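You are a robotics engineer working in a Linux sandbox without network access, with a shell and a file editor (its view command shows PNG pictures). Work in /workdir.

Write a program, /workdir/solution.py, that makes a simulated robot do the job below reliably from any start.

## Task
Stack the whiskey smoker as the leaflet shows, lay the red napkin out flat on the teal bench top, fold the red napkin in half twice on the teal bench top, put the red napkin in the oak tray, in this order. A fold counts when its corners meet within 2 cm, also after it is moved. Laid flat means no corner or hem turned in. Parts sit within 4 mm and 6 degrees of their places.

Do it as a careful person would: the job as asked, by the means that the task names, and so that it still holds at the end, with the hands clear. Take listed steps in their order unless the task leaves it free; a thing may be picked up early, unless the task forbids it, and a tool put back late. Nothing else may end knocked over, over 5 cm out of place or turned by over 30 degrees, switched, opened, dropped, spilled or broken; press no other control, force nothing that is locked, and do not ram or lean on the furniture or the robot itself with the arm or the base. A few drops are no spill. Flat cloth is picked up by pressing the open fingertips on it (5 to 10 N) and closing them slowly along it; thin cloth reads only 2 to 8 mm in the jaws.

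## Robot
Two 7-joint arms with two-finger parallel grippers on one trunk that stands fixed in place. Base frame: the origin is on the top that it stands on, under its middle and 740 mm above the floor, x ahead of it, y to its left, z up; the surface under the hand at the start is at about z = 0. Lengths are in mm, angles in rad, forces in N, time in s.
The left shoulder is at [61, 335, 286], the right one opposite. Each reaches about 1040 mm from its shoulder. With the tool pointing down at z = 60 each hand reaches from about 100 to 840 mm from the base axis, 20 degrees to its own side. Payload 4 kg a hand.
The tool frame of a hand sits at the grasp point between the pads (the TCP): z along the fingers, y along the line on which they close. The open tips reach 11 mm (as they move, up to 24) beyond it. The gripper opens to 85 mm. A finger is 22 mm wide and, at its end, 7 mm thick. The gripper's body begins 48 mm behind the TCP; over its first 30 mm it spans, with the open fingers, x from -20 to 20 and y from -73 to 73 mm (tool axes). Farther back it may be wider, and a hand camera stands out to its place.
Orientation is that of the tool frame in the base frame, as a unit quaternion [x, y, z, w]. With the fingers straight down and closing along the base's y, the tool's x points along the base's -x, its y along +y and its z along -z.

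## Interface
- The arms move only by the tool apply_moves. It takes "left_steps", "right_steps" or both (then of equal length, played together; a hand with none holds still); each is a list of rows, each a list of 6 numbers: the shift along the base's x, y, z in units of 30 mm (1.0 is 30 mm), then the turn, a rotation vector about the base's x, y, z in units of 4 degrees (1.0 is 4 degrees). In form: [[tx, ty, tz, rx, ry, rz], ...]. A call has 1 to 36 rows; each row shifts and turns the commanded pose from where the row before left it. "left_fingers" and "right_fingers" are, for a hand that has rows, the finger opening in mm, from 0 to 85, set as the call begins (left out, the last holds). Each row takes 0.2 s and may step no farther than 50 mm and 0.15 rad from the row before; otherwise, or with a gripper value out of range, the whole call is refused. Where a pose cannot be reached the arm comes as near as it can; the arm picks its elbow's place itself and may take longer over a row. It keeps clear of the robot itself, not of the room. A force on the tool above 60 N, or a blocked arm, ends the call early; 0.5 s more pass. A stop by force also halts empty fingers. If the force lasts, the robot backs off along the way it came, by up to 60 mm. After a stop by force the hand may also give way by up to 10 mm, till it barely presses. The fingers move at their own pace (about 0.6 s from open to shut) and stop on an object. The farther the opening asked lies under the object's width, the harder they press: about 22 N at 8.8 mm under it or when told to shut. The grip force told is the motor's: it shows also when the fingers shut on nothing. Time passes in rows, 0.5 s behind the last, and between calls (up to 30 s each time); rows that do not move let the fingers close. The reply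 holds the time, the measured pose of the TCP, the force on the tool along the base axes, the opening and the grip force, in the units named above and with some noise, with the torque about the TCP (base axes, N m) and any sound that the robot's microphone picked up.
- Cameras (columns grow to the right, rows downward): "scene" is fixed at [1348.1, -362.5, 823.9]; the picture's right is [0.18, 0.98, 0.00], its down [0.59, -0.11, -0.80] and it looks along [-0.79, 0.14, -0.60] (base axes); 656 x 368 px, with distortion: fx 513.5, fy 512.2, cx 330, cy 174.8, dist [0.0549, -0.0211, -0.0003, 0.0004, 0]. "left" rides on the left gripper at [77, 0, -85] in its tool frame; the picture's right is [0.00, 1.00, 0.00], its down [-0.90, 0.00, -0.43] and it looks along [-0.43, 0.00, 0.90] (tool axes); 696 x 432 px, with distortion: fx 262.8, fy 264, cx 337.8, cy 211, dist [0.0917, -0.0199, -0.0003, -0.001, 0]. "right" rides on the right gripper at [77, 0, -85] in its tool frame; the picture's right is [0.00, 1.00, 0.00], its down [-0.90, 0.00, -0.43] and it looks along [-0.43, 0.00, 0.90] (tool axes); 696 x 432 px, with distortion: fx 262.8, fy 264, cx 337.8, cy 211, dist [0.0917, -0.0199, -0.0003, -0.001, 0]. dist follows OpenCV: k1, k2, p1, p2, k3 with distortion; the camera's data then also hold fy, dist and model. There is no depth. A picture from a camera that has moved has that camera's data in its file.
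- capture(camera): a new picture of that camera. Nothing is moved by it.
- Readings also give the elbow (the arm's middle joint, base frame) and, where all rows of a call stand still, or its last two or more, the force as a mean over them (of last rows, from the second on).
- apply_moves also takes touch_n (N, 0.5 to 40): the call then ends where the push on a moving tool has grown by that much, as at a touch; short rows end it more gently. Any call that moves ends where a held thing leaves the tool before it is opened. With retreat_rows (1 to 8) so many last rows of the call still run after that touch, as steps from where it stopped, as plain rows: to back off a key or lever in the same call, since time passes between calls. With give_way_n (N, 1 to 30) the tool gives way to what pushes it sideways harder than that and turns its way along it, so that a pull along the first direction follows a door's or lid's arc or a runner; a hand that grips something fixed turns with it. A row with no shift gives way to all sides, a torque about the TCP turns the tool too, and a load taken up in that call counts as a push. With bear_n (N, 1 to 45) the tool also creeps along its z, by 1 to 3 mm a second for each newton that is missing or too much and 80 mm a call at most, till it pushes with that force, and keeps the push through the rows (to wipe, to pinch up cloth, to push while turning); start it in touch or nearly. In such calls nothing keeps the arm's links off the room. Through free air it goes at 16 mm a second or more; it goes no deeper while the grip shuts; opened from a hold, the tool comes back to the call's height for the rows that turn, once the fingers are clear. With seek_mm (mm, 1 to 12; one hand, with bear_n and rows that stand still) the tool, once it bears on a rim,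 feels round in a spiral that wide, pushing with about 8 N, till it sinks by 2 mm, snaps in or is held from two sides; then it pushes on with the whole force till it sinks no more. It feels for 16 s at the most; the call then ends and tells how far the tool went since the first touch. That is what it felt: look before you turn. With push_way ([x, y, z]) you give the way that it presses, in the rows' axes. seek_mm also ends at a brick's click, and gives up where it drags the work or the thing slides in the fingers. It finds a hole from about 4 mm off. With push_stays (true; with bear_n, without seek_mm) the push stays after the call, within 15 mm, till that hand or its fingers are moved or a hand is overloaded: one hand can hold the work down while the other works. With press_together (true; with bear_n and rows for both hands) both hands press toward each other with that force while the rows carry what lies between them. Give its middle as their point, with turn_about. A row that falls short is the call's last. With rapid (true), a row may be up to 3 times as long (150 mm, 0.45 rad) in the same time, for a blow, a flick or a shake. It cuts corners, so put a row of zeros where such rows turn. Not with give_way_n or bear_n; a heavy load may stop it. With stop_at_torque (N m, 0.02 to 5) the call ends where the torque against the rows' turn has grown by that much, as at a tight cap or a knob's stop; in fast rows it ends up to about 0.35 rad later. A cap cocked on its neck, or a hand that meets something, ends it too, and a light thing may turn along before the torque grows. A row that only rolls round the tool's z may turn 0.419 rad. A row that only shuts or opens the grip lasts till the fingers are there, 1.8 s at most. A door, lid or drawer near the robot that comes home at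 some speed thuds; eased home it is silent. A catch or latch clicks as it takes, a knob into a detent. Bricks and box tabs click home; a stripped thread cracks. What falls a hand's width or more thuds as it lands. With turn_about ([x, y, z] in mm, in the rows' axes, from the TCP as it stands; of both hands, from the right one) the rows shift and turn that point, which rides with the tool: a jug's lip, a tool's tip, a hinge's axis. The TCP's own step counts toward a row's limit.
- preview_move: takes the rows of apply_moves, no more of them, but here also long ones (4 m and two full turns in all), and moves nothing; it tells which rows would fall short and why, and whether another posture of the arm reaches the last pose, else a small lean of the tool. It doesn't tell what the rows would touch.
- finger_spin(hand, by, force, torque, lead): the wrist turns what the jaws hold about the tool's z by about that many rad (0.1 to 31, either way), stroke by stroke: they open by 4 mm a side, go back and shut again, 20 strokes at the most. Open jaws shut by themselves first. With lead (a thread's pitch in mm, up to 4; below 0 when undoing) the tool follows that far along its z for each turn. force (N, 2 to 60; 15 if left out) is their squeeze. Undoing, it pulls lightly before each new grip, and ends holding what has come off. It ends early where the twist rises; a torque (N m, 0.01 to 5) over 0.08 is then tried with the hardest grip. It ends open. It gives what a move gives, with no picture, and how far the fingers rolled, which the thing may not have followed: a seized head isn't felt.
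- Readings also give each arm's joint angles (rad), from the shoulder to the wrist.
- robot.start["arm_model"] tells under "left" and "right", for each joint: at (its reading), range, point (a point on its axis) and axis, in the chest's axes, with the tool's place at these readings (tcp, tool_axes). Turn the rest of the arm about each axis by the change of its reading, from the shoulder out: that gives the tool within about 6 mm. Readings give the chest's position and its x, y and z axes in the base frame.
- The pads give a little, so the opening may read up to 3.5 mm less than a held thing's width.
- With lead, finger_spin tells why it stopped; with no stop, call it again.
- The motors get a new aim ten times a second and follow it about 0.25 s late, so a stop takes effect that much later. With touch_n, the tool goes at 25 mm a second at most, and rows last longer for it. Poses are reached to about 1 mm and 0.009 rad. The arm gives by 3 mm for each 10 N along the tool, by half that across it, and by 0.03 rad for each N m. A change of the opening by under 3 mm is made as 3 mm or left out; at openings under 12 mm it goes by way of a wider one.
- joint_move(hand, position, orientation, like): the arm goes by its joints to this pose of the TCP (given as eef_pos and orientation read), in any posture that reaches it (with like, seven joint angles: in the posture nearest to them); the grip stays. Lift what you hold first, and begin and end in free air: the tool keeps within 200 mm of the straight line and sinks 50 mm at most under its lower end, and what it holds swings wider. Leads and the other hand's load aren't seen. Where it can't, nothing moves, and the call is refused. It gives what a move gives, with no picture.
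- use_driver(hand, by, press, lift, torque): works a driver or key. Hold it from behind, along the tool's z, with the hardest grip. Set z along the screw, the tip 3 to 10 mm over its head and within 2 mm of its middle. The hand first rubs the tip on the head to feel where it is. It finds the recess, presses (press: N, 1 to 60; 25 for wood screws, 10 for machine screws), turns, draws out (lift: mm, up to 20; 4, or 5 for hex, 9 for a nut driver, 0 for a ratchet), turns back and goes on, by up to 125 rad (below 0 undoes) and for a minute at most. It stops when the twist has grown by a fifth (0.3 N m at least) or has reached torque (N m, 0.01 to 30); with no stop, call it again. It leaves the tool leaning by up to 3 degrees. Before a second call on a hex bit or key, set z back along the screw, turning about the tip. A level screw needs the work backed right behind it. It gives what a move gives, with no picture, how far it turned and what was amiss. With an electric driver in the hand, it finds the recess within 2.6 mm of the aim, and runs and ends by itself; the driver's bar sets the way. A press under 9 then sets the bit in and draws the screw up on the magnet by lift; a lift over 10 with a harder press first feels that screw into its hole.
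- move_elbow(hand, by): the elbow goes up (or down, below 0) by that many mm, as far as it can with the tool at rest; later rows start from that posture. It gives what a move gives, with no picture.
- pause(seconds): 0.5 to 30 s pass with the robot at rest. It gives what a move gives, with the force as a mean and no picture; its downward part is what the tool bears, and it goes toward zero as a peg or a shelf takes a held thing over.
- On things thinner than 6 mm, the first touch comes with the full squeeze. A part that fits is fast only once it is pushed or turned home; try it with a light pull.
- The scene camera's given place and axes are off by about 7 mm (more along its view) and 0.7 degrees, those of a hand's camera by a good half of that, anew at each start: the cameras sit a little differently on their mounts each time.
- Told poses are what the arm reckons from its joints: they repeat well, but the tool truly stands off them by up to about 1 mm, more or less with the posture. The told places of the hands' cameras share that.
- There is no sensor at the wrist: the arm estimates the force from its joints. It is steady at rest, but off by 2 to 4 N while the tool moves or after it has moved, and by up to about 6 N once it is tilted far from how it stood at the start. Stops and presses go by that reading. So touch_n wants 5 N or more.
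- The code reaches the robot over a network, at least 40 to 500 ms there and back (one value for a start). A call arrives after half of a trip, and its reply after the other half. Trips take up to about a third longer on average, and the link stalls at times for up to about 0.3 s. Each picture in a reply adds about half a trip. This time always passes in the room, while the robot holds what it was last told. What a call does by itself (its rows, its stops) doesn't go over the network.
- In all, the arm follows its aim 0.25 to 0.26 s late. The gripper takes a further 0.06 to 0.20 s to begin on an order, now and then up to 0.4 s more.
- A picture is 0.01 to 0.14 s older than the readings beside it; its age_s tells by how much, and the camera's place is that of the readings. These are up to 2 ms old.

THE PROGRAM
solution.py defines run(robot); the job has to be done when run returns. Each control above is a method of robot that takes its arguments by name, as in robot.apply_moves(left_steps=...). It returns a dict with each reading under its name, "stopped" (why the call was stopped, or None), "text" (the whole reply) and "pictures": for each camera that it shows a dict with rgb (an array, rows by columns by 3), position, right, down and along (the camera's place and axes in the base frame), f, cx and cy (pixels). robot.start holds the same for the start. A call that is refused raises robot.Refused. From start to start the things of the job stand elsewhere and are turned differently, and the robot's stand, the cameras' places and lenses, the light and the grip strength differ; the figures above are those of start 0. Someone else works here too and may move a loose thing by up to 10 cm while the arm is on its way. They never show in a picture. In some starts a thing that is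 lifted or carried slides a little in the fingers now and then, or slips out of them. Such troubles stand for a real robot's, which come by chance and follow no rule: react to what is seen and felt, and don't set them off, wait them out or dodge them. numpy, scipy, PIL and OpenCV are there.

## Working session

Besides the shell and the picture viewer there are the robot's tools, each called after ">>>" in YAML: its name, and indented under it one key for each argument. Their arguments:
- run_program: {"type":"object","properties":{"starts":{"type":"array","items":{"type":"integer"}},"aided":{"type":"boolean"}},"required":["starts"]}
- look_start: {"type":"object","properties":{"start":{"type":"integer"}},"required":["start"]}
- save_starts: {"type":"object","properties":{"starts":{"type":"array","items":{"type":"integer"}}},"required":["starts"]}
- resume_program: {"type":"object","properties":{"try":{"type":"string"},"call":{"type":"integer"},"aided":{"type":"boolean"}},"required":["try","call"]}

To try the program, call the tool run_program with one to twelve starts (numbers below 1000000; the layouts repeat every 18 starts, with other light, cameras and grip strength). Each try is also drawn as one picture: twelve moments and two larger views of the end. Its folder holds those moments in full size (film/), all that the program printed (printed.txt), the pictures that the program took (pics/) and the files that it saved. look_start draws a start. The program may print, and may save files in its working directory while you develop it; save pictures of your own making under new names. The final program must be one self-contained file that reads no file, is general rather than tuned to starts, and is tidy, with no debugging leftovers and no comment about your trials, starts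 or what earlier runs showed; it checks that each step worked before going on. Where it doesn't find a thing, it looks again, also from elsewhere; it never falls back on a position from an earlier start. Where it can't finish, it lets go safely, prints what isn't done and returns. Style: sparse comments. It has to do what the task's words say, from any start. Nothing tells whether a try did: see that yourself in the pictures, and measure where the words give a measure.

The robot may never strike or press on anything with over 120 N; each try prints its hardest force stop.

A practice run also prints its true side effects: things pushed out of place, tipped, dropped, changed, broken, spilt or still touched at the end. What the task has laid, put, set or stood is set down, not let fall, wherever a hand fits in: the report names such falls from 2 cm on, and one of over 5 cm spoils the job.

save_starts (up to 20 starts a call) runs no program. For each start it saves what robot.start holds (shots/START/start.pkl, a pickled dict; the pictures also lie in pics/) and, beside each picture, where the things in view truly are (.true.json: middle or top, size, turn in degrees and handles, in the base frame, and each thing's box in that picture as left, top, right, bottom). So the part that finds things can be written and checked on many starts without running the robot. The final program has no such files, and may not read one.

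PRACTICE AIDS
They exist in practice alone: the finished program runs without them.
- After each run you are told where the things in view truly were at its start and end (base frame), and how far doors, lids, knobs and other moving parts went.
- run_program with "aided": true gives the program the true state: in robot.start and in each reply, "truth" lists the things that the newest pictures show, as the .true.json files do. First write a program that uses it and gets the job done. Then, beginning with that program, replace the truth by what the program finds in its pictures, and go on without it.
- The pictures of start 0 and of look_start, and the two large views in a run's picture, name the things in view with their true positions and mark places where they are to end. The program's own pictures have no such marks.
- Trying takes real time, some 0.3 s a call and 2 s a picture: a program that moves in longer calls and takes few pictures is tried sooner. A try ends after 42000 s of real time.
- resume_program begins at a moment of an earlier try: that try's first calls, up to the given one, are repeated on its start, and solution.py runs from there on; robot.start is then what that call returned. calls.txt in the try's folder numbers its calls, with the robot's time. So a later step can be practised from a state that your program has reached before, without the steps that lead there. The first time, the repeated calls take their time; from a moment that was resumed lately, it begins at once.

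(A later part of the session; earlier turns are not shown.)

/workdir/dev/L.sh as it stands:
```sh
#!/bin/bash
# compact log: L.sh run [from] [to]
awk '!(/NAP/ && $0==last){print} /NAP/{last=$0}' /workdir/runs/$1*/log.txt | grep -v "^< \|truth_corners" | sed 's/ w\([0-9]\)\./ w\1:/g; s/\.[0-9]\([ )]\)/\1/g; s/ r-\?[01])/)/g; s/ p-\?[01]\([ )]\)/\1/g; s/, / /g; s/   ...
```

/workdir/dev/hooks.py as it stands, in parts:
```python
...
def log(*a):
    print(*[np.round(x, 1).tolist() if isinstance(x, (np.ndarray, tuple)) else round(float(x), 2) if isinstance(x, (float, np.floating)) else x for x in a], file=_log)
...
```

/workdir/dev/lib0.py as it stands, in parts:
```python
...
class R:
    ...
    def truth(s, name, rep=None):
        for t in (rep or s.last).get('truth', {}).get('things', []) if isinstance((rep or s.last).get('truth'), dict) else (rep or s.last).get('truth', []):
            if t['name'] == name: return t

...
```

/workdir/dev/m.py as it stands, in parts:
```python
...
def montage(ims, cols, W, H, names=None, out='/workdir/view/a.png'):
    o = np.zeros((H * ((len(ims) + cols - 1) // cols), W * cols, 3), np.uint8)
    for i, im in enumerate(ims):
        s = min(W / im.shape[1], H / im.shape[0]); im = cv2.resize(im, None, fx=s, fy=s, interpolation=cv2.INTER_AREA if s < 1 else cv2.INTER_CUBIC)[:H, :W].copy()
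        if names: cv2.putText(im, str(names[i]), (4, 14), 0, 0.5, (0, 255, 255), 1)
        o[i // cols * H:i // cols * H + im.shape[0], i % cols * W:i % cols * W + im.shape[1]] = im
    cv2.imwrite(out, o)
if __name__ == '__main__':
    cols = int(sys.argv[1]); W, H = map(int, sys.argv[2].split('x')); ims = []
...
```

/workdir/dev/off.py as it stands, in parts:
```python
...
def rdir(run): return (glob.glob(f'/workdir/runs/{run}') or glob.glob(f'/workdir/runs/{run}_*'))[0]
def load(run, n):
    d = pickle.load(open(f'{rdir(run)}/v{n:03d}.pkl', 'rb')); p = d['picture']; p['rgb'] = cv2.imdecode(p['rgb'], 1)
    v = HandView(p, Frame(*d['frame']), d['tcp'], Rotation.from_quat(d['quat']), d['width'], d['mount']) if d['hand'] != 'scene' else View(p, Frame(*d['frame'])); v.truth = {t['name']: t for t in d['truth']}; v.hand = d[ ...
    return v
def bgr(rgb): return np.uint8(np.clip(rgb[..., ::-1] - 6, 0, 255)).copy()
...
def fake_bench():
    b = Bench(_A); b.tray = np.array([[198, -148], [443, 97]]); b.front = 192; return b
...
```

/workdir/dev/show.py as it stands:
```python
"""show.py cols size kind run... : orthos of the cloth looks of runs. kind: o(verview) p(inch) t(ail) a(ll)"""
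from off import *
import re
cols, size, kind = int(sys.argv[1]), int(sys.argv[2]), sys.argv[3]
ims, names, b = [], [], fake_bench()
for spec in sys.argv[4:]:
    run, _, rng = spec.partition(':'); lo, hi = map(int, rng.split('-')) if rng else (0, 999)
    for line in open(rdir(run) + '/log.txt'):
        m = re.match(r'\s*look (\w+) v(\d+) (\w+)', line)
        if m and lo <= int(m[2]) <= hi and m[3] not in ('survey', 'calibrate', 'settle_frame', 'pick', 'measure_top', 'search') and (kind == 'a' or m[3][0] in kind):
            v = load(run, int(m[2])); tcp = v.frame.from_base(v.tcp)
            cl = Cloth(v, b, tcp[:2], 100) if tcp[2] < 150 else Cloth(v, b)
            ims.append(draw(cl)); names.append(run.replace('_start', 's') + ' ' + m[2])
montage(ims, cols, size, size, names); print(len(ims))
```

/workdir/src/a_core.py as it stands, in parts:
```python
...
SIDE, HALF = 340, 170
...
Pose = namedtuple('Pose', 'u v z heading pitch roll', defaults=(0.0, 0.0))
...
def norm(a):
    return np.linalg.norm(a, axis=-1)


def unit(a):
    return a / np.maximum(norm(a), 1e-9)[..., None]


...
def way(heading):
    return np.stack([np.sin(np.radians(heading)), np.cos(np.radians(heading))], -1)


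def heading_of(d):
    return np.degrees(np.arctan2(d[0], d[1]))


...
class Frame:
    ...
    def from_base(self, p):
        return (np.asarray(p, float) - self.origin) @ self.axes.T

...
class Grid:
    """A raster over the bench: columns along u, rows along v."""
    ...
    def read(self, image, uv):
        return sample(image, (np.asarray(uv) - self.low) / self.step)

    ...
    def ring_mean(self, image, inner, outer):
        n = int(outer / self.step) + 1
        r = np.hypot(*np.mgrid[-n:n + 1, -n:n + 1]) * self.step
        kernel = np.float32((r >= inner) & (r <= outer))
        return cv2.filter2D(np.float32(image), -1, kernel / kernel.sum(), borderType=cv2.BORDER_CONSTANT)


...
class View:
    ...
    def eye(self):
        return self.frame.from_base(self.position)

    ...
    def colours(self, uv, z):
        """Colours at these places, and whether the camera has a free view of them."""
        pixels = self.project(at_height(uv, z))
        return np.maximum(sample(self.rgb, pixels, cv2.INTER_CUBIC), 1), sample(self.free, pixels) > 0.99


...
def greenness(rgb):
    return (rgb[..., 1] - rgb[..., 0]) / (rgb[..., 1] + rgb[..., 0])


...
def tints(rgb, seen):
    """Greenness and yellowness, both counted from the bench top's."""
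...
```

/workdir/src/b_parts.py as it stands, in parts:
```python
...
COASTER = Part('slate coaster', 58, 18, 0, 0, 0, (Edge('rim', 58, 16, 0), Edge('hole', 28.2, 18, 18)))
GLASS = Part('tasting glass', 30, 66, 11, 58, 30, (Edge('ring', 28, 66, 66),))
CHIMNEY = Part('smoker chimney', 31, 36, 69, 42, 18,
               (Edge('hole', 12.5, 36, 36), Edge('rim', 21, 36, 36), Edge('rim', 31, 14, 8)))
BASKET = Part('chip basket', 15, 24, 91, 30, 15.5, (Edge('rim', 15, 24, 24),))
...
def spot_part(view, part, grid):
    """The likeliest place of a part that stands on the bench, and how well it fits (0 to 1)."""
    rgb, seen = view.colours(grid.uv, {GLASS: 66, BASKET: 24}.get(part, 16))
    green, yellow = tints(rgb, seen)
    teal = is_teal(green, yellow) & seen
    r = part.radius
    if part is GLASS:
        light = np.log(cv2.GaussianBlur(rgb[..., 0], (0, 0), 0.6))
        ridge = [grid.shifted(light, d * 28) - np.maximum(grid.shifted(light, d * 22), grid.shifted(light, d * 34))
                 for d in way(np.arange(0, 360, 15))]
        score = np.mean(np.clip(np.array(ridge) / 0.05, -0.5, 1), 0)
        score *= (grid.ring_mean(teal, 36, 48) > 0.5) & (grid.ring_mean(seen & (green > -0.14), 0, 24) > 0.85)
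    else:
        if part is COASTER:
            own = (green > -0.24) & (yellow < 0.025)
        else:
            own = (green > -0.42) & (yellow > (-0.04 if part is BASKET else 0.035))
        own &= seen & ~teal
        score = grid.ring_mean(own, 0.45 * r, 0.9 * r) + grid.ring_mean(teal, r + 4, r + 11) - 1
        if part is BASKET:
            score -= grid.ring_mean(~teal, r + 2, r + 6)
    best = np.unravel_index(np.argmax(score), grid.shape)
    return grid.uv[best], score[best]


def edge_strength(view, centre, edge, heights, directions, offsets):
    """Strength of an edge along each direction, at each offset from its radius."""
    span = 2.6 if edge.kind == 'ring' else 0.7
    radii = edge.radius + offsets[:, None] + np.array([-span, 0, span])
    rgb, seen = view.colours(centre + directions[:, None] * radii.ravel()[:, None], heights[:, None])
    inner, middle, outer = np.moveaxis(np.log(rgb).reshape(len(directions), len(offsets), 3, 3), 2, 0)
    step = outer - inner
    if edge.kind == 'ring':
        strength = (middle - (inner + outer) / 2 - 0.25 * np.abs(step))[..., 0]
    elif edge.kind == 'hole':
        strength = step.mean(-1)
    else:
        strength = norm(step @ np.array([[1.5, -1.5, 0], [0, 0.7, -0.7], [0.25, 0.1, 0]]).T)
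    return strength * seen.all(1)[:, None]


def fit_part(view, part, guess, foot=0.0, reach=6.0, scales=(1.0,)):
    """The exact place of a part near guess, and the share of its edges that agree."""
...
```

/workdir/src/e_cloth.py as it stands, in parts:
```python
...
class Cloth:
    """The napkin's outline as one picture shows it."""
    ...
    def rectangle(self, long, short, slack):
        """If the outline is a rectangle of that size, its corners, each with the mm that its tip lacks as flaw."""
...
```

View /workdir/view/a.png

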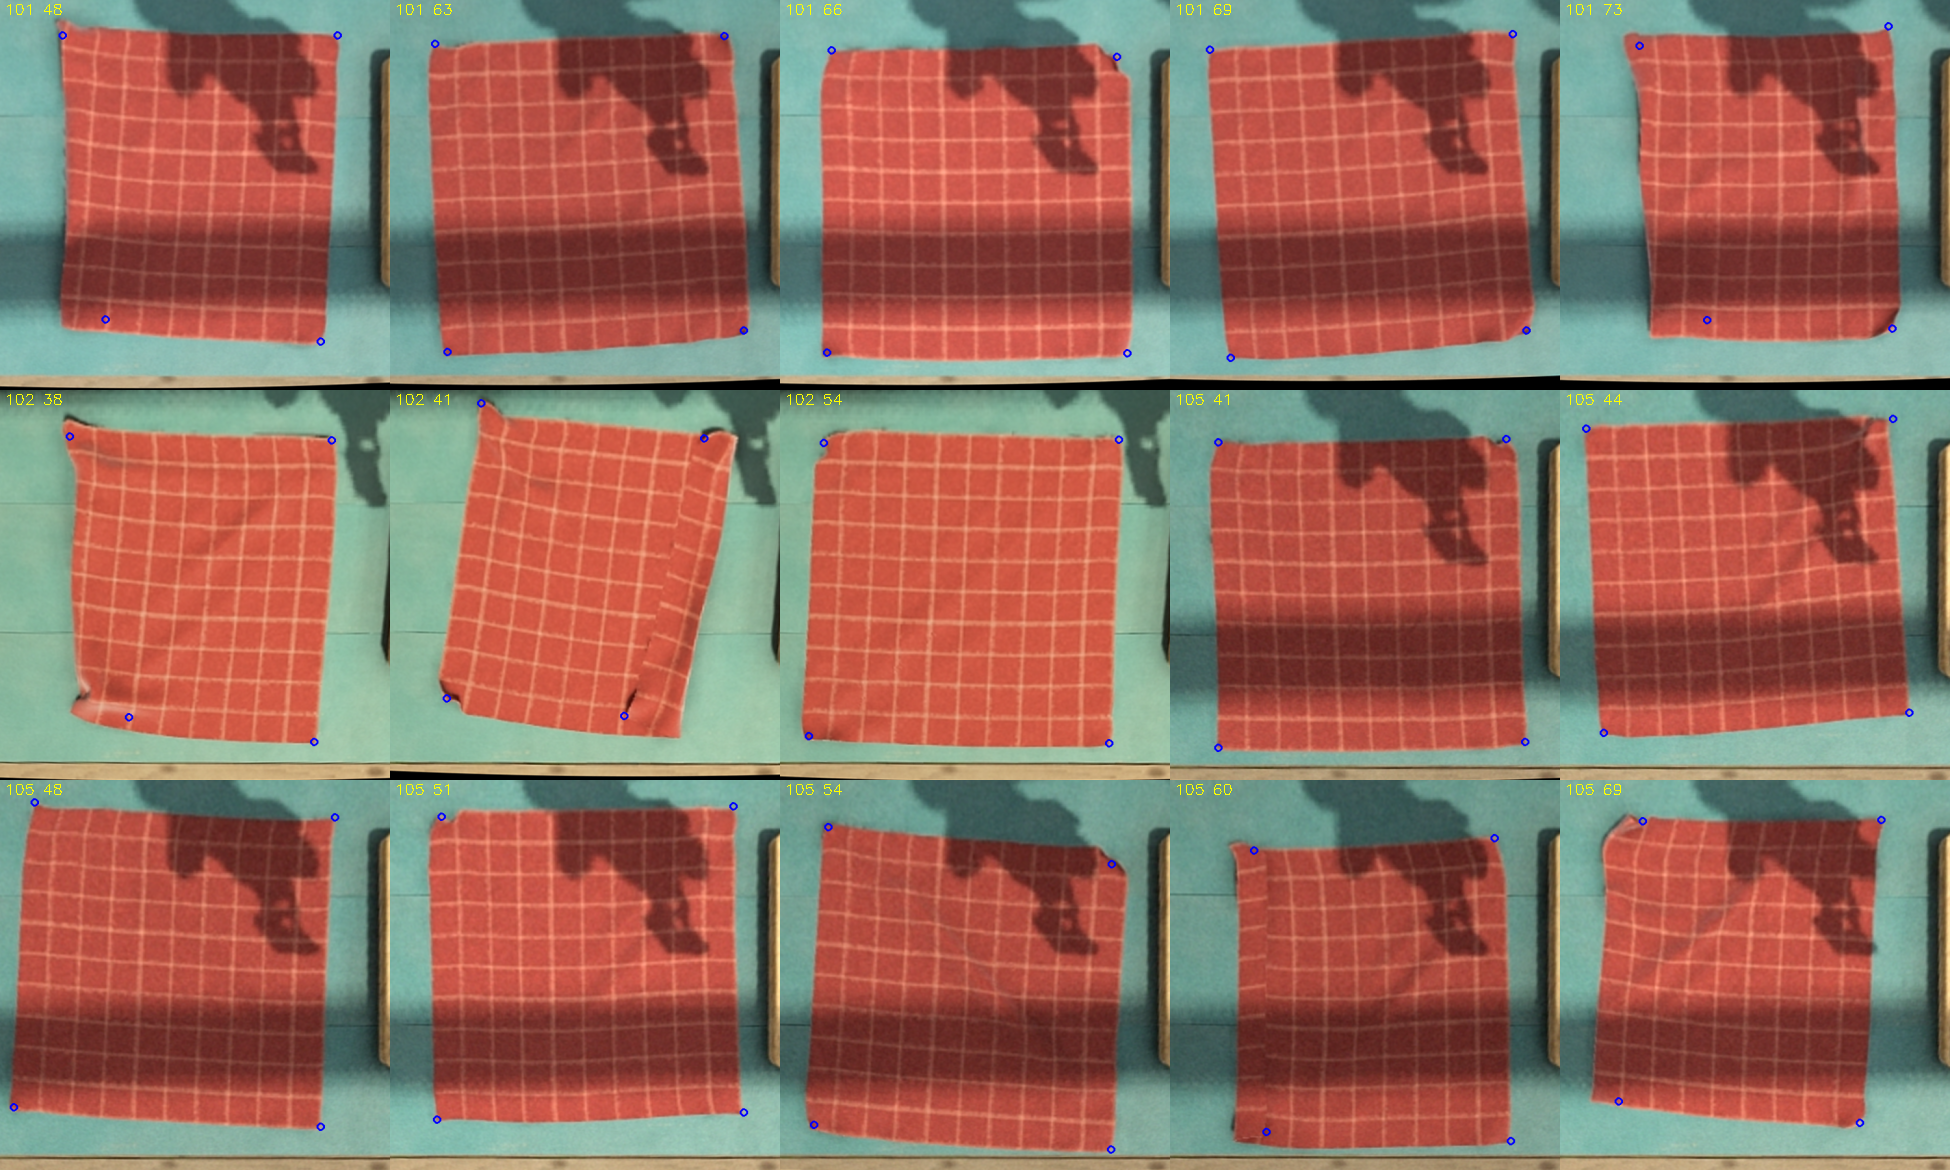

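```bash
cd /workdir/dev; cat > t12.py <<'E'
from off import *
import re
def tpos(v,name):
    t = v.truth.get(name)
    return None if t is None else v.frame.from_base(t['centre'])
for r,ns in (('036_start104',(14,15)),('036_start107',(14,15,16)),('036_start101',(14,)),('036_start102',(14,)),('036_start105',(14,)),('036_start106',(14,))):
    for n in ns:
        v=load(r,n); c=tpos(v,COASTER.name); g=tpos(v,GLASS.name); tcp=v.frame.from_base(v.tcp)
        print(r[-3:],n,np.round(c,1),np.round(g,1),v.truth[GLASS.name]['tilt'],np.round(tcp), fit_part(v, COASTER._replace(edges=COASTER.edges[:1]), c[:2], reach=8), fit_part(v,GLASS,c[:2],11,reach=5), spot_part(v,COASTER,Grid(c[:2]-150,c[:2]+150,2.0)))
E
python3 t12.py | sed 's/array//g; s/np.float[0-9]*//g'; for s in 101 102 105 106; do dev=1; ../dev/L.sh 036_start$s | grep -A4 "make_room" | cut -c1-60; done
```

```text
104 14 [-316.   -11.5    9. ] [-316.   -11.5   47. ] 8 [-334.    3.  152.] (([-316.04243834,  -12.52230057]), (0.8333333333333334)) (([-315.41867402,  -10.52838658]), (0.6527777777777778)) (([-318.02938391,  -15.47412307]), (0.8796289))
104 15 [-316.   -11.5    9. ] [-316.   -11.5   47. ] 8 [-306.  -26.  300.] (([-316.85795069,  -12.60286006]), (0.7777777777777778)) (([-317.1777944 ,   -9.14580357]), (1.0)) (([-314.02938391,   -9.47412307]), (0.9548261))
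107 14 [-305.7   81.3    9. ] [-305.7   81.3   47. ] 7 [-334.   99.  151.] (([-306.19063181,   80.51067599]), (0.7222222222222222)) (([-303.55078421,   77.8805406 ]), (0.5138888888888888)) (([-309.71041368,   81.34023823]), (0.76630354))
107 15 [-305.7   81.3    9. ] [-305.7   81.3   47. ] 7 [-332.  102.  152.] (([-306.20378168,   80.31049342]), (0.7638888888888888)) (([-302.82347678,   75.26831203]), (0.5833333333333334)) (([-307.71041368,   79.34023823]), (0.79812837))
107 16 [-305.7   81.3    9. ] [-305.7   81.3   47. ] 7 [-266.    7.  300.] (([-307.25876762,   80.76208073]), (0.8611111111111112)) (([-304.17528692,   78.62473979]), (1.0)) (([-303.71041368,   79.34023823]), (0.9849999))
101 14 [-314.9   24.7    9. ] [-315.6   24.    44. ] 0 [-332.   42.  151.] (([-315.06766778,   24.00862307]), (0.8055555555555556)) (([-315.73368063,   23.73349449]), (0.9027777777777778)) (([-316.92573951,   22.71752603]), (0.8545387))
102 14 [-316.6   -6.6    9. ] [-316.6   -5.2   46. ] 5 [-332.   10.  152.] (([-316.22928201,   -6.20448767]), (0.8472222222222222)) (([-315.91780482,   -4.21466047]), (0.6944444444444444)) (([-316.62403812,   -8.62572467]), (0.95150733))
105 14 [-322.5   70.3    9. ] [-321.7   69.6   44. ] 0 [-335.   80.  151.] (([-322.83549139,   70.2061042 ]), (0.75)) (([-321.76442455,   69.76352088]), (0.9583333333333334)) (([-324.45480817,   68.27572718]), (0.87299466))
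106 14 [-326.3   76.2    9. ] [-325.6   75.5   44. ] 0 [-333.   83.  151.] (([-325.97798576,   75.39898658]), (0.7777777777777778)) (([-326.17860549,   74.71603808]), (0.9027777777777778)) (([-324.28267695,   74.18515809]), (0.82754016))
> make_room
 #38 t79 r(-332 42 63 h146 p10) w57 g24 Fz2  
 #39 t80 r(-332 42 63 h146 p10) w57 g25 Fz1  
 #40 t82 r(-332 42 63 h146 p10) w80 g0 Fz-0  
> measure_top 0
> make_room
 #38 t69 r(-332 9 65 h145 p12) w58 g30 Fz4  
 #39 t70 r(-331 9 65 h145 p12) w58 g30 Fz3  
 #40 t72 r(-331 9 65 h145 p12) w80 g0 Fz-0  
> measure_top 0
> make_room
 #38 t63 r(-333 81 65 h148 p16) w58 g27 Fz-2  
 #39 t64 r(-333 81 65 h148 p16) w58 g27 Fz1  
 #40 t66 r(-333 81 65 h148 p16) w80 g0 Fz-2  
> measure_top 0
> make_room
 #38 t71 r(-333 82 65 h149 p13) w58 g26 Fz1  
 #39 t72 r(-333 82 65 h149 p13) w58 g26 Fz1  
 #40 t74 r(-333 82 65 h149 p13) w80 g0 Fz0  
> measure_top 0
```

```bash
cd /workdir/dev; cat > t13.py <<'E'
from off import *
import re, os, json
def views():
    for d in sorted(glob.glob('/workdir/runs/0[23]*')):
        if not os.path.exists(d+'/log.txt'): continue
        for line in open(d+'/log.txt'):
            m = re.match(r'\s*look right v(\d+) (survey|search)', line)
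            if m:
                try: v=load(os.path.basename(d),int(m[1]))
                except Exception as e: continue
                t=v.truth.get(GLASS.name)
                if t and t['centre'][2]<35: yield os.path.basename(d)+':'+m[1], v, v.frame.from_base(t['centre'])[:2]
V=list(views())
if __name__=='__main__':
    ims=[];names=[]
    for name,v,t in V:
        if not name.endswith('001'): continue
        g=Grid(t-120,t+120,2.0); rgb,seen=v.colours(g.uv,25); green,yellow=tints(rgb,seen)
        a=bgr(rgb); b=cv2.cvtColor(np.uint8(np.clip(128+green*900,0,255)),8); c=cv2.cvtColor(np.uint8(np.clip(128+yellow*900,0,255)),8)
        ims.append(np.vstack([a,b,c])); names.append(name.replace('_start','s')[:-4])
    print(len(V),len(ims)); montage(ims,8,200,600,names)
E
python3 t13.py
```

```text
42 18
```

View /workdir/view/a.png

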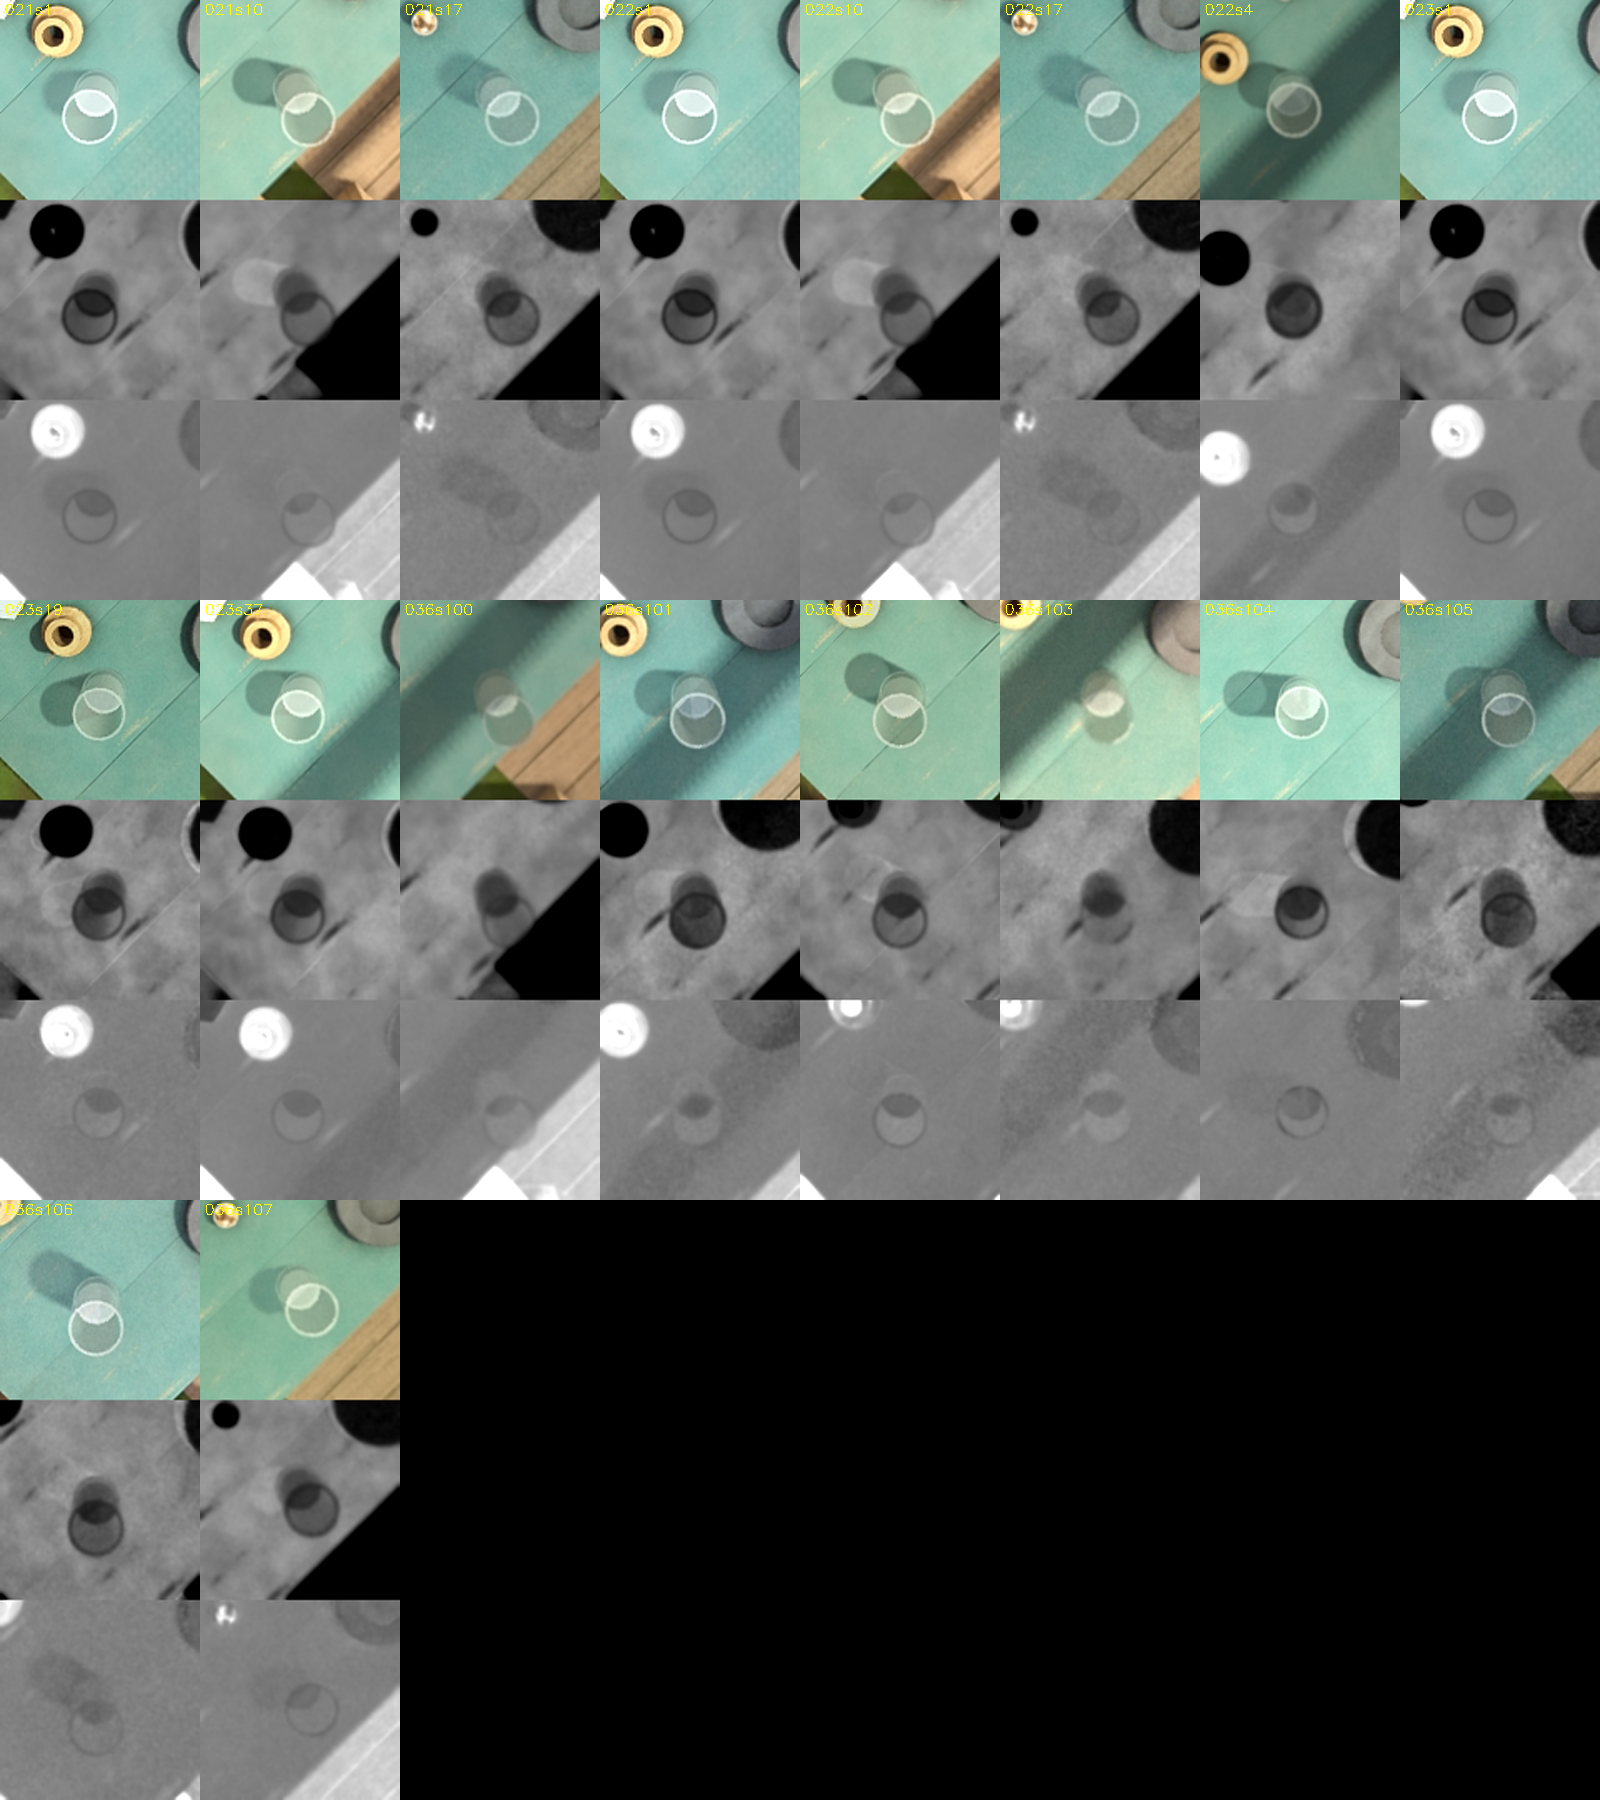

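```bash
cd /workdir; python3 - <<'E'
import re
p='src/b_parts.py'; s=open(p).read()
s=s.replace("{GLASS: 66, BASKET: 24}.get(part, 16)","{GLASS: 22, BASKET: 24}.get(part, 16)")
a=s.index("        light = np.log"); b=s.index("    else:\n        if part is COASTER")
s=s[:a]+"""        pale = np.clip(-green / 0.05, 0, 1) * (seen & (green > -0.17) & (np.abs(yellow) < 0.06))
        score = grid.ring_mean(pale, 0, 19) + np.minimum(grid.ring_mean(teal & (green > -0.025), 42, 54) / 0.65, 1) - 1
"""+s[b:]
s=s.replace("""        strength = (middle - (inner + outer) / 2 - 0.25 * np.abs(step))[..., 0]
""","""        shades = np.array([[1, 0, 0], [2.5, -2.5, 0]]).T
        strength = np.max((middle - (inner + outer) / 2) @ shades - 0.25 * np.abs(step @ shades), -1)
""")
open(p,'w').write(s)
E
cd dev; cat > t14.py <<'E'
from t13 import *
grid = Grid((-750, 150), (250, 950), 2.0)
for name,v,t in V:
    g = grid if t[1]>300 else Grid(t-300,t+300,2.0)
    place,score=spot_part(v,GLASS,g)
    v2=View.colours
    c,share=fit_part(v,GLASS,place,reach=10,scales=(0.96,1,1.04))
    # runner-up
    import scipy
    others=[spot_part(v,GLASS,Grid(lo,hi,2.0))[1] for lo,hi in (((t[0]+40,150),(250,950)),((-750,150),(250,t[1]-40)))] if t[1]>300 else [0]
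    print(name[:3],name[9:],'err',int(norm(place-t)),'score %.2f'%score,'fit err %.1f share %.2f'%(norm(c-t),share),'other %.2f'%max(others), end=' | ' )
    if V.index((name,v,t))%2: print()
E
python3 t14.py
```

```text
021 1:001 err 7 score 1.00 fit err 7.7 share 1.00 other 0.83 | 021 1:002 err 16 score 0.99 fit err 7.2 share 0.75 other 0.83 | 
021 10:001 err 9 score 1.00 fit err 1.6 share 1.00 other 0.83 | 021 10:002 err 404 score 0.87 fit err 405.9 share 0.22 other 0.87 | 
021 17:001 err 8 score 1.00 fit err 2.9 share 1.00 other 0.83 | 021 17:002 err 10 score 1.00 fit err 2.7 share 0.94 other 0.84 | 
022 1:001 err 7 score 1.00 fit err 7.7 share 1.00 other 0.83 | 022 1:002 err 16 score 1.00 fit err 7.3 share 0.76 other 0.83 | 
022 10:001 err 7 score 1.00 fit err 1.8 share 1.00 other 0.83 | 022 10:002 err 406 score 0.87 fit err 412.6 share 0.17 other 0.87 | 
022 17:001 err 8 score 1.00 fit err 2.8 share 0.99 other 0.83 | 022 17:002 err 10 score 1.00 fit err 2.4 share 0.96 other 0.84 | 
022 4:001 err 12 score 1.00 fit err 10.3 share 1.00 other 0.84 | 022 4:002 err 9 score 1.00 fit err 9.9 share 0.82 other 0.86 | 
023 1:001 err 7 score 1.00 fit err 7.7 share 1.00 other 0.83 | 023 1:002 err 16 score 0.99 fit err 7.2 share 0.72 other 0.83 | 
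023 19:001 err 7 score 1.00 fit err 3.6 share 1.00 other 0.85 | 023 19:002 err 4 score 1.00 fit err 5.7 share 0.74 other 0.85 | 
023 37:001 err 2 score 1.00 fit err 1.3 share 1.00 other 0.84 | 023 37:002 err 6 score 1.00 fit err 2.3 share 0.71 other 0.84 | 
036 100:001 err 7 score 1.00 fit err 1.6 share 0.50 other 0.83 | 036 100:002 err 400 score 0.86 fit err 406.0 share 0.14 other 0.86 | 
036 100:003 err 12 score 1.00 fit err 0.8 share 0.36 other 0.83 | 036 100:004 err 3 score 1.00 fit err 1.9 share 0.69 other 0.83 | 
036 100:005 err 402 score 0.89 fit err 407.9 share 0.14 other 0.89 | 036 101:001 err 2 score 1.00 fit err 7.0 share 0.97 other 0.83 | 
036 101:002 err 410 score 0.88 fit err 419.0 share 0.29 other 0.88 | 036 102:001 err 3 score 1.00 fit err 2.6 share 1.00 other 0.83 | 
036 102:002 err 193 score 0.83 fit err 194.4 share 0.25 other 0.83 | 036 103:001 err 4 score 1.00 fit err 4.8 share 0.35 other 0.83 | 
036 103:002 err 141 score 0.83 fit err 140.0 share 0.33 other 0.83 | 036 103:003 err 6 score 1.00 fit err 6.7 share 0.38 other 0.83 | 
036 103:004 err 4 score 1.00 fit err 3.3 share 0.68 other 0.83 | 036 103:005 err 371 score 0.92 fit err 364.5 share 0.22 other 0.92 | 
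036 104:001 err 5 score 1.00 fit err 2.2 share 1.00 other 0.84 | 036 104:002 err 3 score 1.00 fit err 0.6 share 0.94 other 0.88 | 
036 105:001 err 9 score 1.00 fit err 5.2 share 1.00 other 0.85 | 036 105:002 err 141 score 0.85 fit err 148.5 share 0.33 other 0.85 | 
036 106:001 err 12 score 1.00 fit err 11.2 share 1.00 other 0.83 | 036 106:002 err 464 score 0.86 fit err 462.3 share 0.35 other 0.86 | 
036 107:001 err 14 score 1.00 fit err 8.0 share 1.00 other 0.84 | 036 107:002 err 18 score 1.00 fit err 9.2 share 1.00 other 0.83 | 
```

```bash
cd /workdir; python3 - <<'E'
p='src/b_parts.py'; s=open(p).read()
s=s.replace("""        score = grid.ring_mean(pale, 0, 19) + np.minimum(grid.ring_mean(teal & (green > -0.025), 42, 54) / 0.65, 1) - 1
""","""        clear = grid.ring_mean(teal & (green > -0.025), 42, 54)
        score = grid.ring_mean(pale, 0, 19) * np.clip(4 * (clear - 0.48), 0, 1)
""")
open(p,'w').write(s)
E
cd dev; sed -i "s/print(name\[:3\].*/print(name[9:],'e%d s%.2f f%d %.2f o%.2f'%(norm(place-t),score,norm(c-t),share,max(others)), end=' | ' )/; s/%2: print/%4==3: print/" t14.py; python3 t14.py
cat > t15.py <<'E'
from off import *
import re,os
out=[]
for d in sorted(glob.glob('/workdir/runs/0[23][26]*')):
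    if not os.path.exists(d+'/log.txt'): continue
    for line in open(d+'/log.txt'):
        m = re.match(r'\s*look right v(\d+) (pick|measure_top)', line)
        if m:
            v=load(os.path.basename(d),int(m[1])); t=v.truth.get(GLASS.name); tcp=v.frame.from_base(v.tcp)
            if not t: continue
            c=v.frame.from_base(t['centre'])
            if norm(c[:2]-tcp[:2])<35 and 120<tcp[2]<160 and v.truth.get(CHIMNEY.name,{'centre':[0,0,0]})['centre'][2]<30:
                p,sh=fit_part(v,GLASS,c[:2]+[2,-2],c[2]-33); out.append('%s %.1f %.2f'%(m[2][0],norm(p-c[:2]),sh))
print(' | '.join(out))
E
python3 t15.py
```

```text
1:001 e7 s1.00 f7 1.00 o0.60 | 1:002 e18 s0.72 f7 0.75 o0.61 | 10:001 e9 s1.00 f1 1.00 o0.43 | 10:002 e23 s0.49 f30 0.00 o0.42 | 
17:001 e8 s1.00 f2 1.00 o0.46 | 17:002 e10 s1.00 f2 0.94 o0.47 | 1:001 e7 s1.00 f7 1.00 o0.60 | 1:002 e18 s0.78 f7 0.75 o0.61 | 
10:001 e7 s1.00 f1 1.00 o0.42 | 10:002 e25 s0.49 f24 0.00 o0.42 | 17:001 e8 s1.00 f2 0.99 o0.47 | 17:002 e10 s1.00 f2 0.96 o0.47 | 
4:001 e12 s1.00 f10 1.00 o0.55 | 4:002 e9 s1.00 f9 0.82 o0.55 | 1:001 e7 s1.00 f7 1.00 o0.60 | 1:002 e18 s0.72 f7 0.72 o0.60 | 
19:001 e7 s1.00 f3 1.00 o0.49 | 19:002 e11 s0.89 f5 0.74 o0.52 | 37:001 e2 s1.00 f1 1.00 o0.61 | 37:002 e12 s0.83 f2 0.31 o0.61 | 
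100:001 e7 s1.00 f1 0.50 o0.54 | 100:002 e283 s0.55 f290 0.12 o0.54 | 100:003 e12 s1.00 f0 0.36 o0.62 | 100:004 e3 s1.00 f1 0.69 o0.51 | 
100:005 e575 s0.51 f578 0.25 o0.51 | 101:001 e2 s1.00 f7 0.97 o0.57 | 101:002 e195 s0.57 f199 0.25 o0.57 | 102:001 e3 s1.00 f2 1.00 o0.64 | 
102:002 e204 s0.67 f200 0.21 o0.68 | 103:001 e4 s1.00 f4 0.35 o0.58 | 103:002 e25 s0.64 f18 0.00 o0.57 | 103:003 e6 s1.00 f6 0.38 o0.64 | 
103:004 e4 s1.00 f3 0.68 o0.49 | 103:005 e152 s0.55 f164 0.26 o0.55 | 104:001 e5 s1.00 f2 1.00 o0.48 | 104:002 e3 s1.00 f0 0.94 o0.59 | 
105:001 e9 s1.00 f5 1.00 o0.54 | 105:002 e182 s0.54 f195 0.33 o0.54 | 106:001 e12 s1.00 f11 1.00 o0.40 | 106:002 e328 s0.48 f327 0.32 o0.48 | 
107:001 e14 s1.00 f8 1.00 o0.55 | 107:002 e18 s1.00 f9 1.00 o0.52 | p 0.4 0.90 | m 0.3 0.89 | m 0.2 0.83 | p 1.9 0.97 | m 1.9 0.99 | m 1.5 0.96 | p 0.4 1.00 | m 2.3 0.81 | m 2.1 0.83 | p 0.7 1.00 | m 1.0 0.89 | m 1.1 0.89 | p 0.5 0.97 | m 0.3 0.92 | m 0.6 0.92 | m 0.2 0.94 | m 0.6 0.96 | p 0.4 0.86 | m 2.2 0.75 | m 2.0 0.79 | m 2.3 0.79 | p 0.5 0.96 | m 2.9 0.67 | p 0.8 0.97 | m 0.2 0.96 | m 0.4 0.93 | p 0.7 0.94 | m 0.9 0.92 | m 0.7 0.90 | p 0.6 1.00 | m 1.3 0.44 | m 5.2 0.60
```

```bash
cd /workdir/dev; for s in 101 102 105 106; do grep -A1 "look scene" ../runs/036_start$s/log.txt | grep -o "v0[0-9]*" | tr '\n' ' '; echo; done; cat > t16.py <<'E'
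from off import *
import re,os
ims=[];names=[]
for r in ('036_start101','036_start102','036_start105','036_start106'):
    for line in open(rdir(r)+'/log.txt'):
        m = re.match(r'\s*look scene v(\d+)', line)
        if m:
            v=load(r,int(m[1])); top=Pose(-60,20,530,180)
            grid = Grid((-150, -30), (150, top.z), 3.0)
            across = way(heading_of(v.eye[:2] - top[:2]) + 90)
            rgb, seen = v.colours(top[:2] + grid.uv[..., :1] * across, grid.uv[..., 1])
            g=tints(rgb,seen)[0]
            ims.append(np.hstack([bgr(rgb)[::-1], cv2.cvtColor(np.uint8(255*(g<-0.38)),8)[::-1]])); names.append(r[-3:]+' '+m[1])
            print(r[-3:],m[1],np.int32(v.frame.from_base(v.truth['red napkin']['own_corners'])[:,2]))
montage(ims,6,300,290,names)
E
python3 t16.py
```

```text
v029 v034 v050 v057 v078 
v029 v044 
v026 v034 v062 
v026 v035 
101 029 [101 213 504 270]
101 034 [152 224 505 310]
101 050 [234 508 235  79]
101 057 [229  82 230 521]
101 078 [230  77 219 516]
102 029 [105 218 494 285]
102 044 [505 237 139 230]
105 026 [100 213 490 268]
105 034 [514 252 122 253]
105 062 [228 513 223  93]
106 026 [101 227 506 253]
106 035 [451 203 130 331]
```

View /workdir/view/a.png

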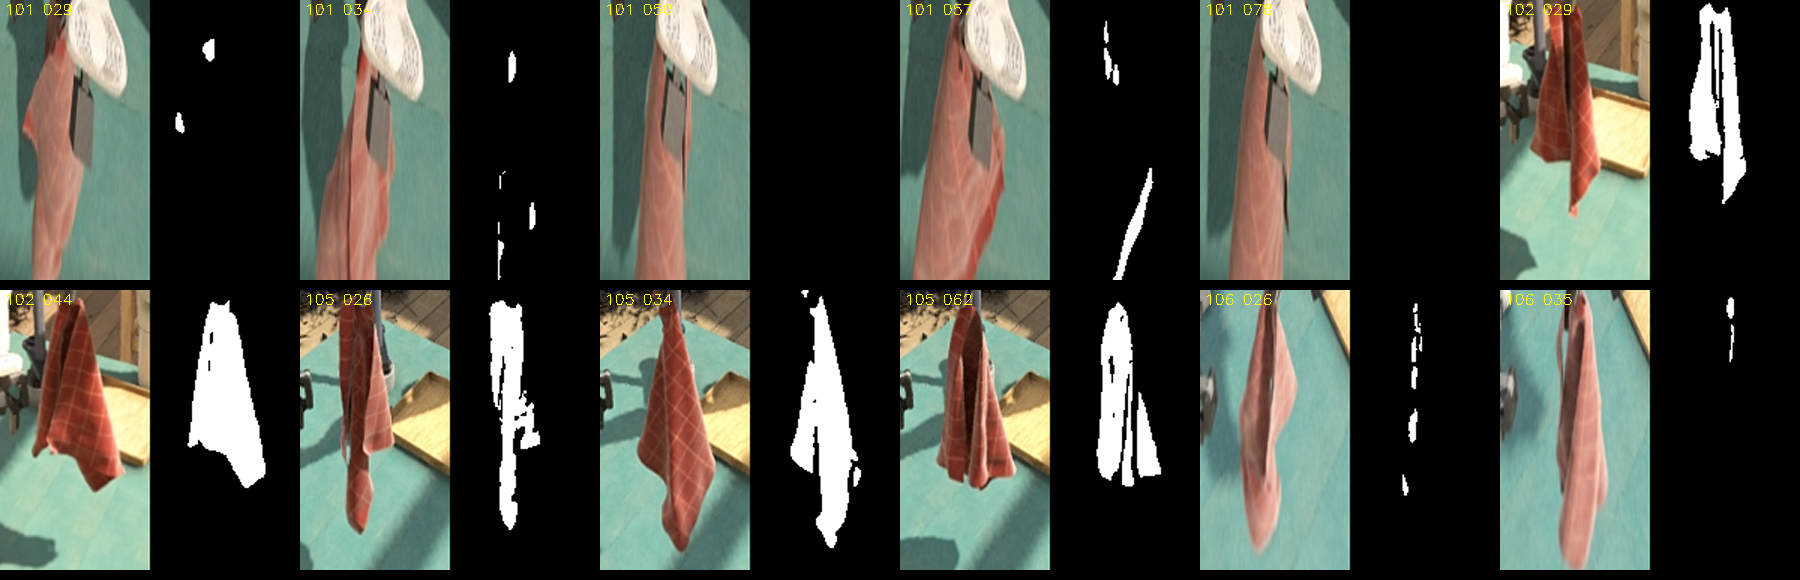

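```bash
cd /workdir; sed -i 's/score = grid.ring_mean(pale, 0, 19) \* np.clip(4 \* (clear - 0.48), 0, 1)/score = np.square(grid.ring_mean(pale, 0, 19) * np.clip(4 * (clear - 0.48), 0, 1))/' src/b_parts.py; cd dev; python3 show.py 6 320 t 036_start101 036_start102 036_start105 036_start106 023_start1 023_start19 023_start37
```

```text
15
```

View /workdir/view/a.png

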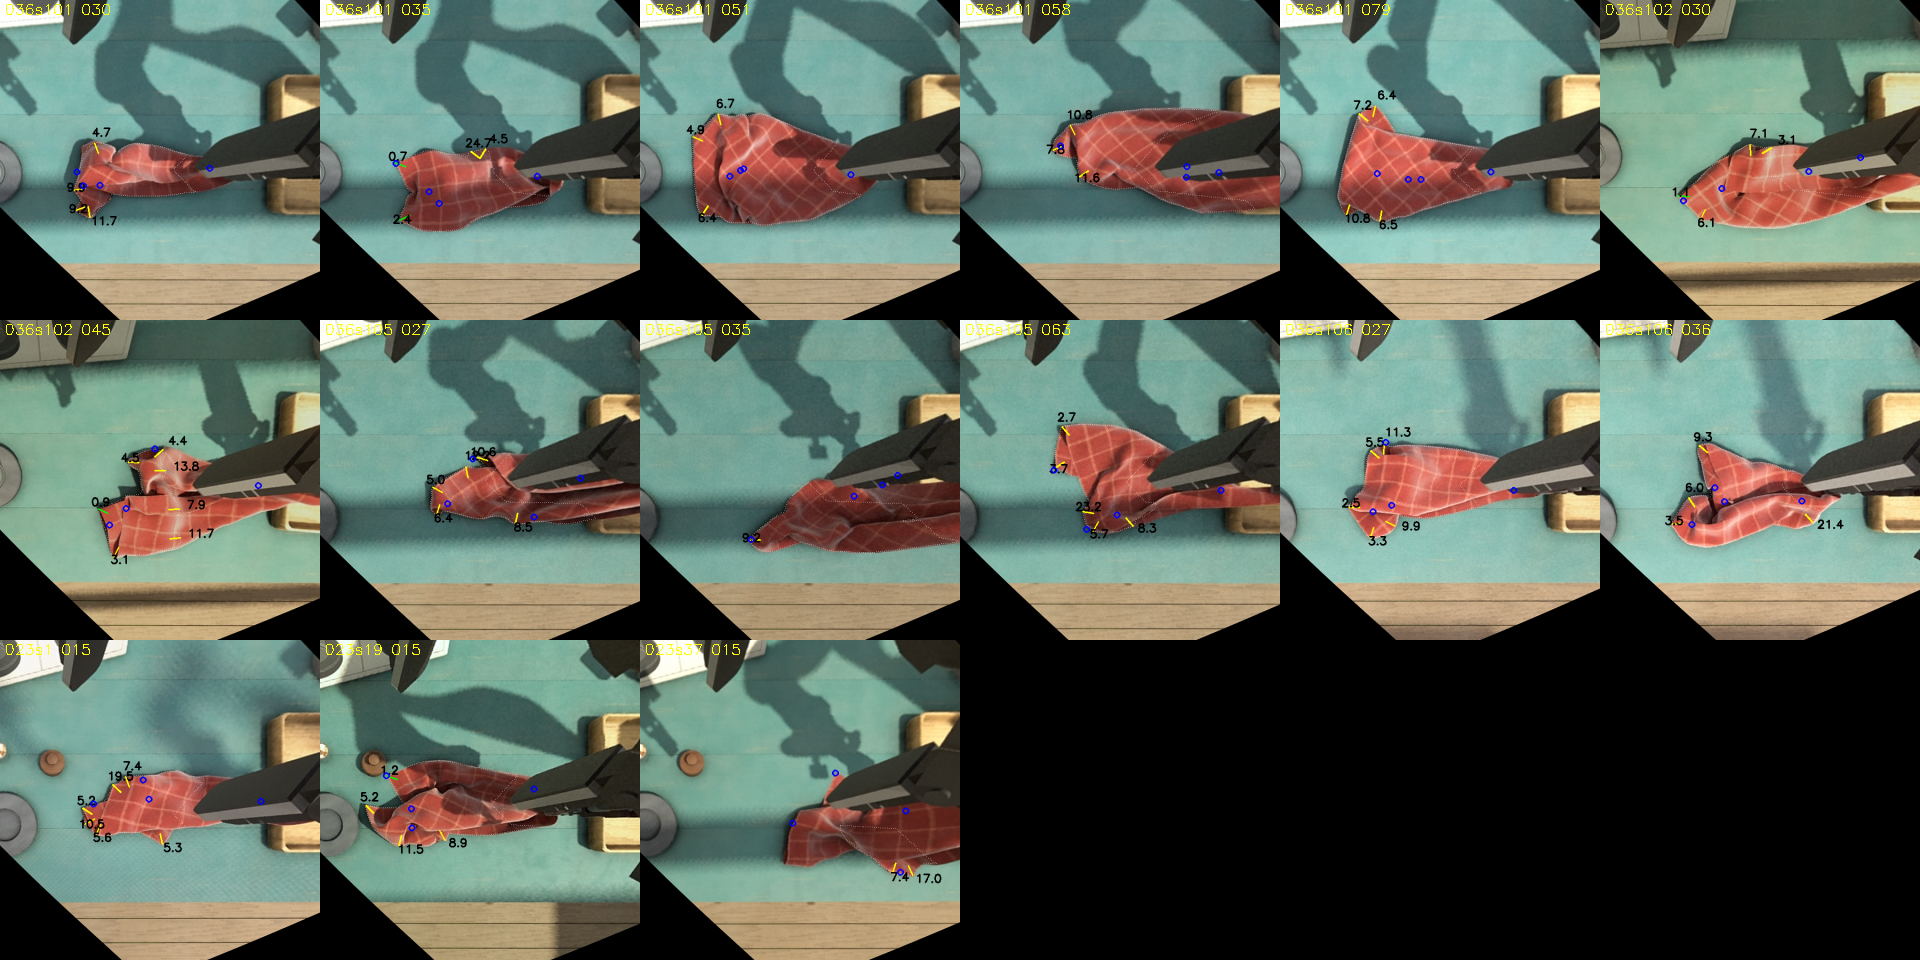

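```bash
cd /workdir/dev; cat > t17.py <<'E'
from off import *
b=fake_bench(); ims=[]; names=[]
def profile(c,a,e):
    along=unit(e.place-a.place); inward=np.array([-along[1],along[0]]); inward*=np.sign(inward@(c.middle-a.place))
    n=norm(e.place-a.place)
    uv=a.place+np.arange(-20,n+20)[None,:,None]*along+np.arange(-10,110)[:,None,None]*inward
    return c.view.colours(uv,1)[0]
for r,ns in (('036_start101',(48,69,73,76)),('036_start102',(41,54)),('036_start105',(48,60))):
    for n in ns:
        v=load(r,n); c=Cloth(v,b); k=c.rectangle(SIDE,SIDE,100)
        for a,e in zip(k,k[1:]+k[:1]):
            rgb=profile(c,a,e); g=-greenness(rgb); 
            ims.append(cv2.cvtColor(np.uint8(np.clip((0.5-g)*700+60,0,255)),8)); names.append(r[-3:]+' %d'%n)
montage(ims,4,480,165,names)
E
python3 t17.py
```

```text
(no output)
```

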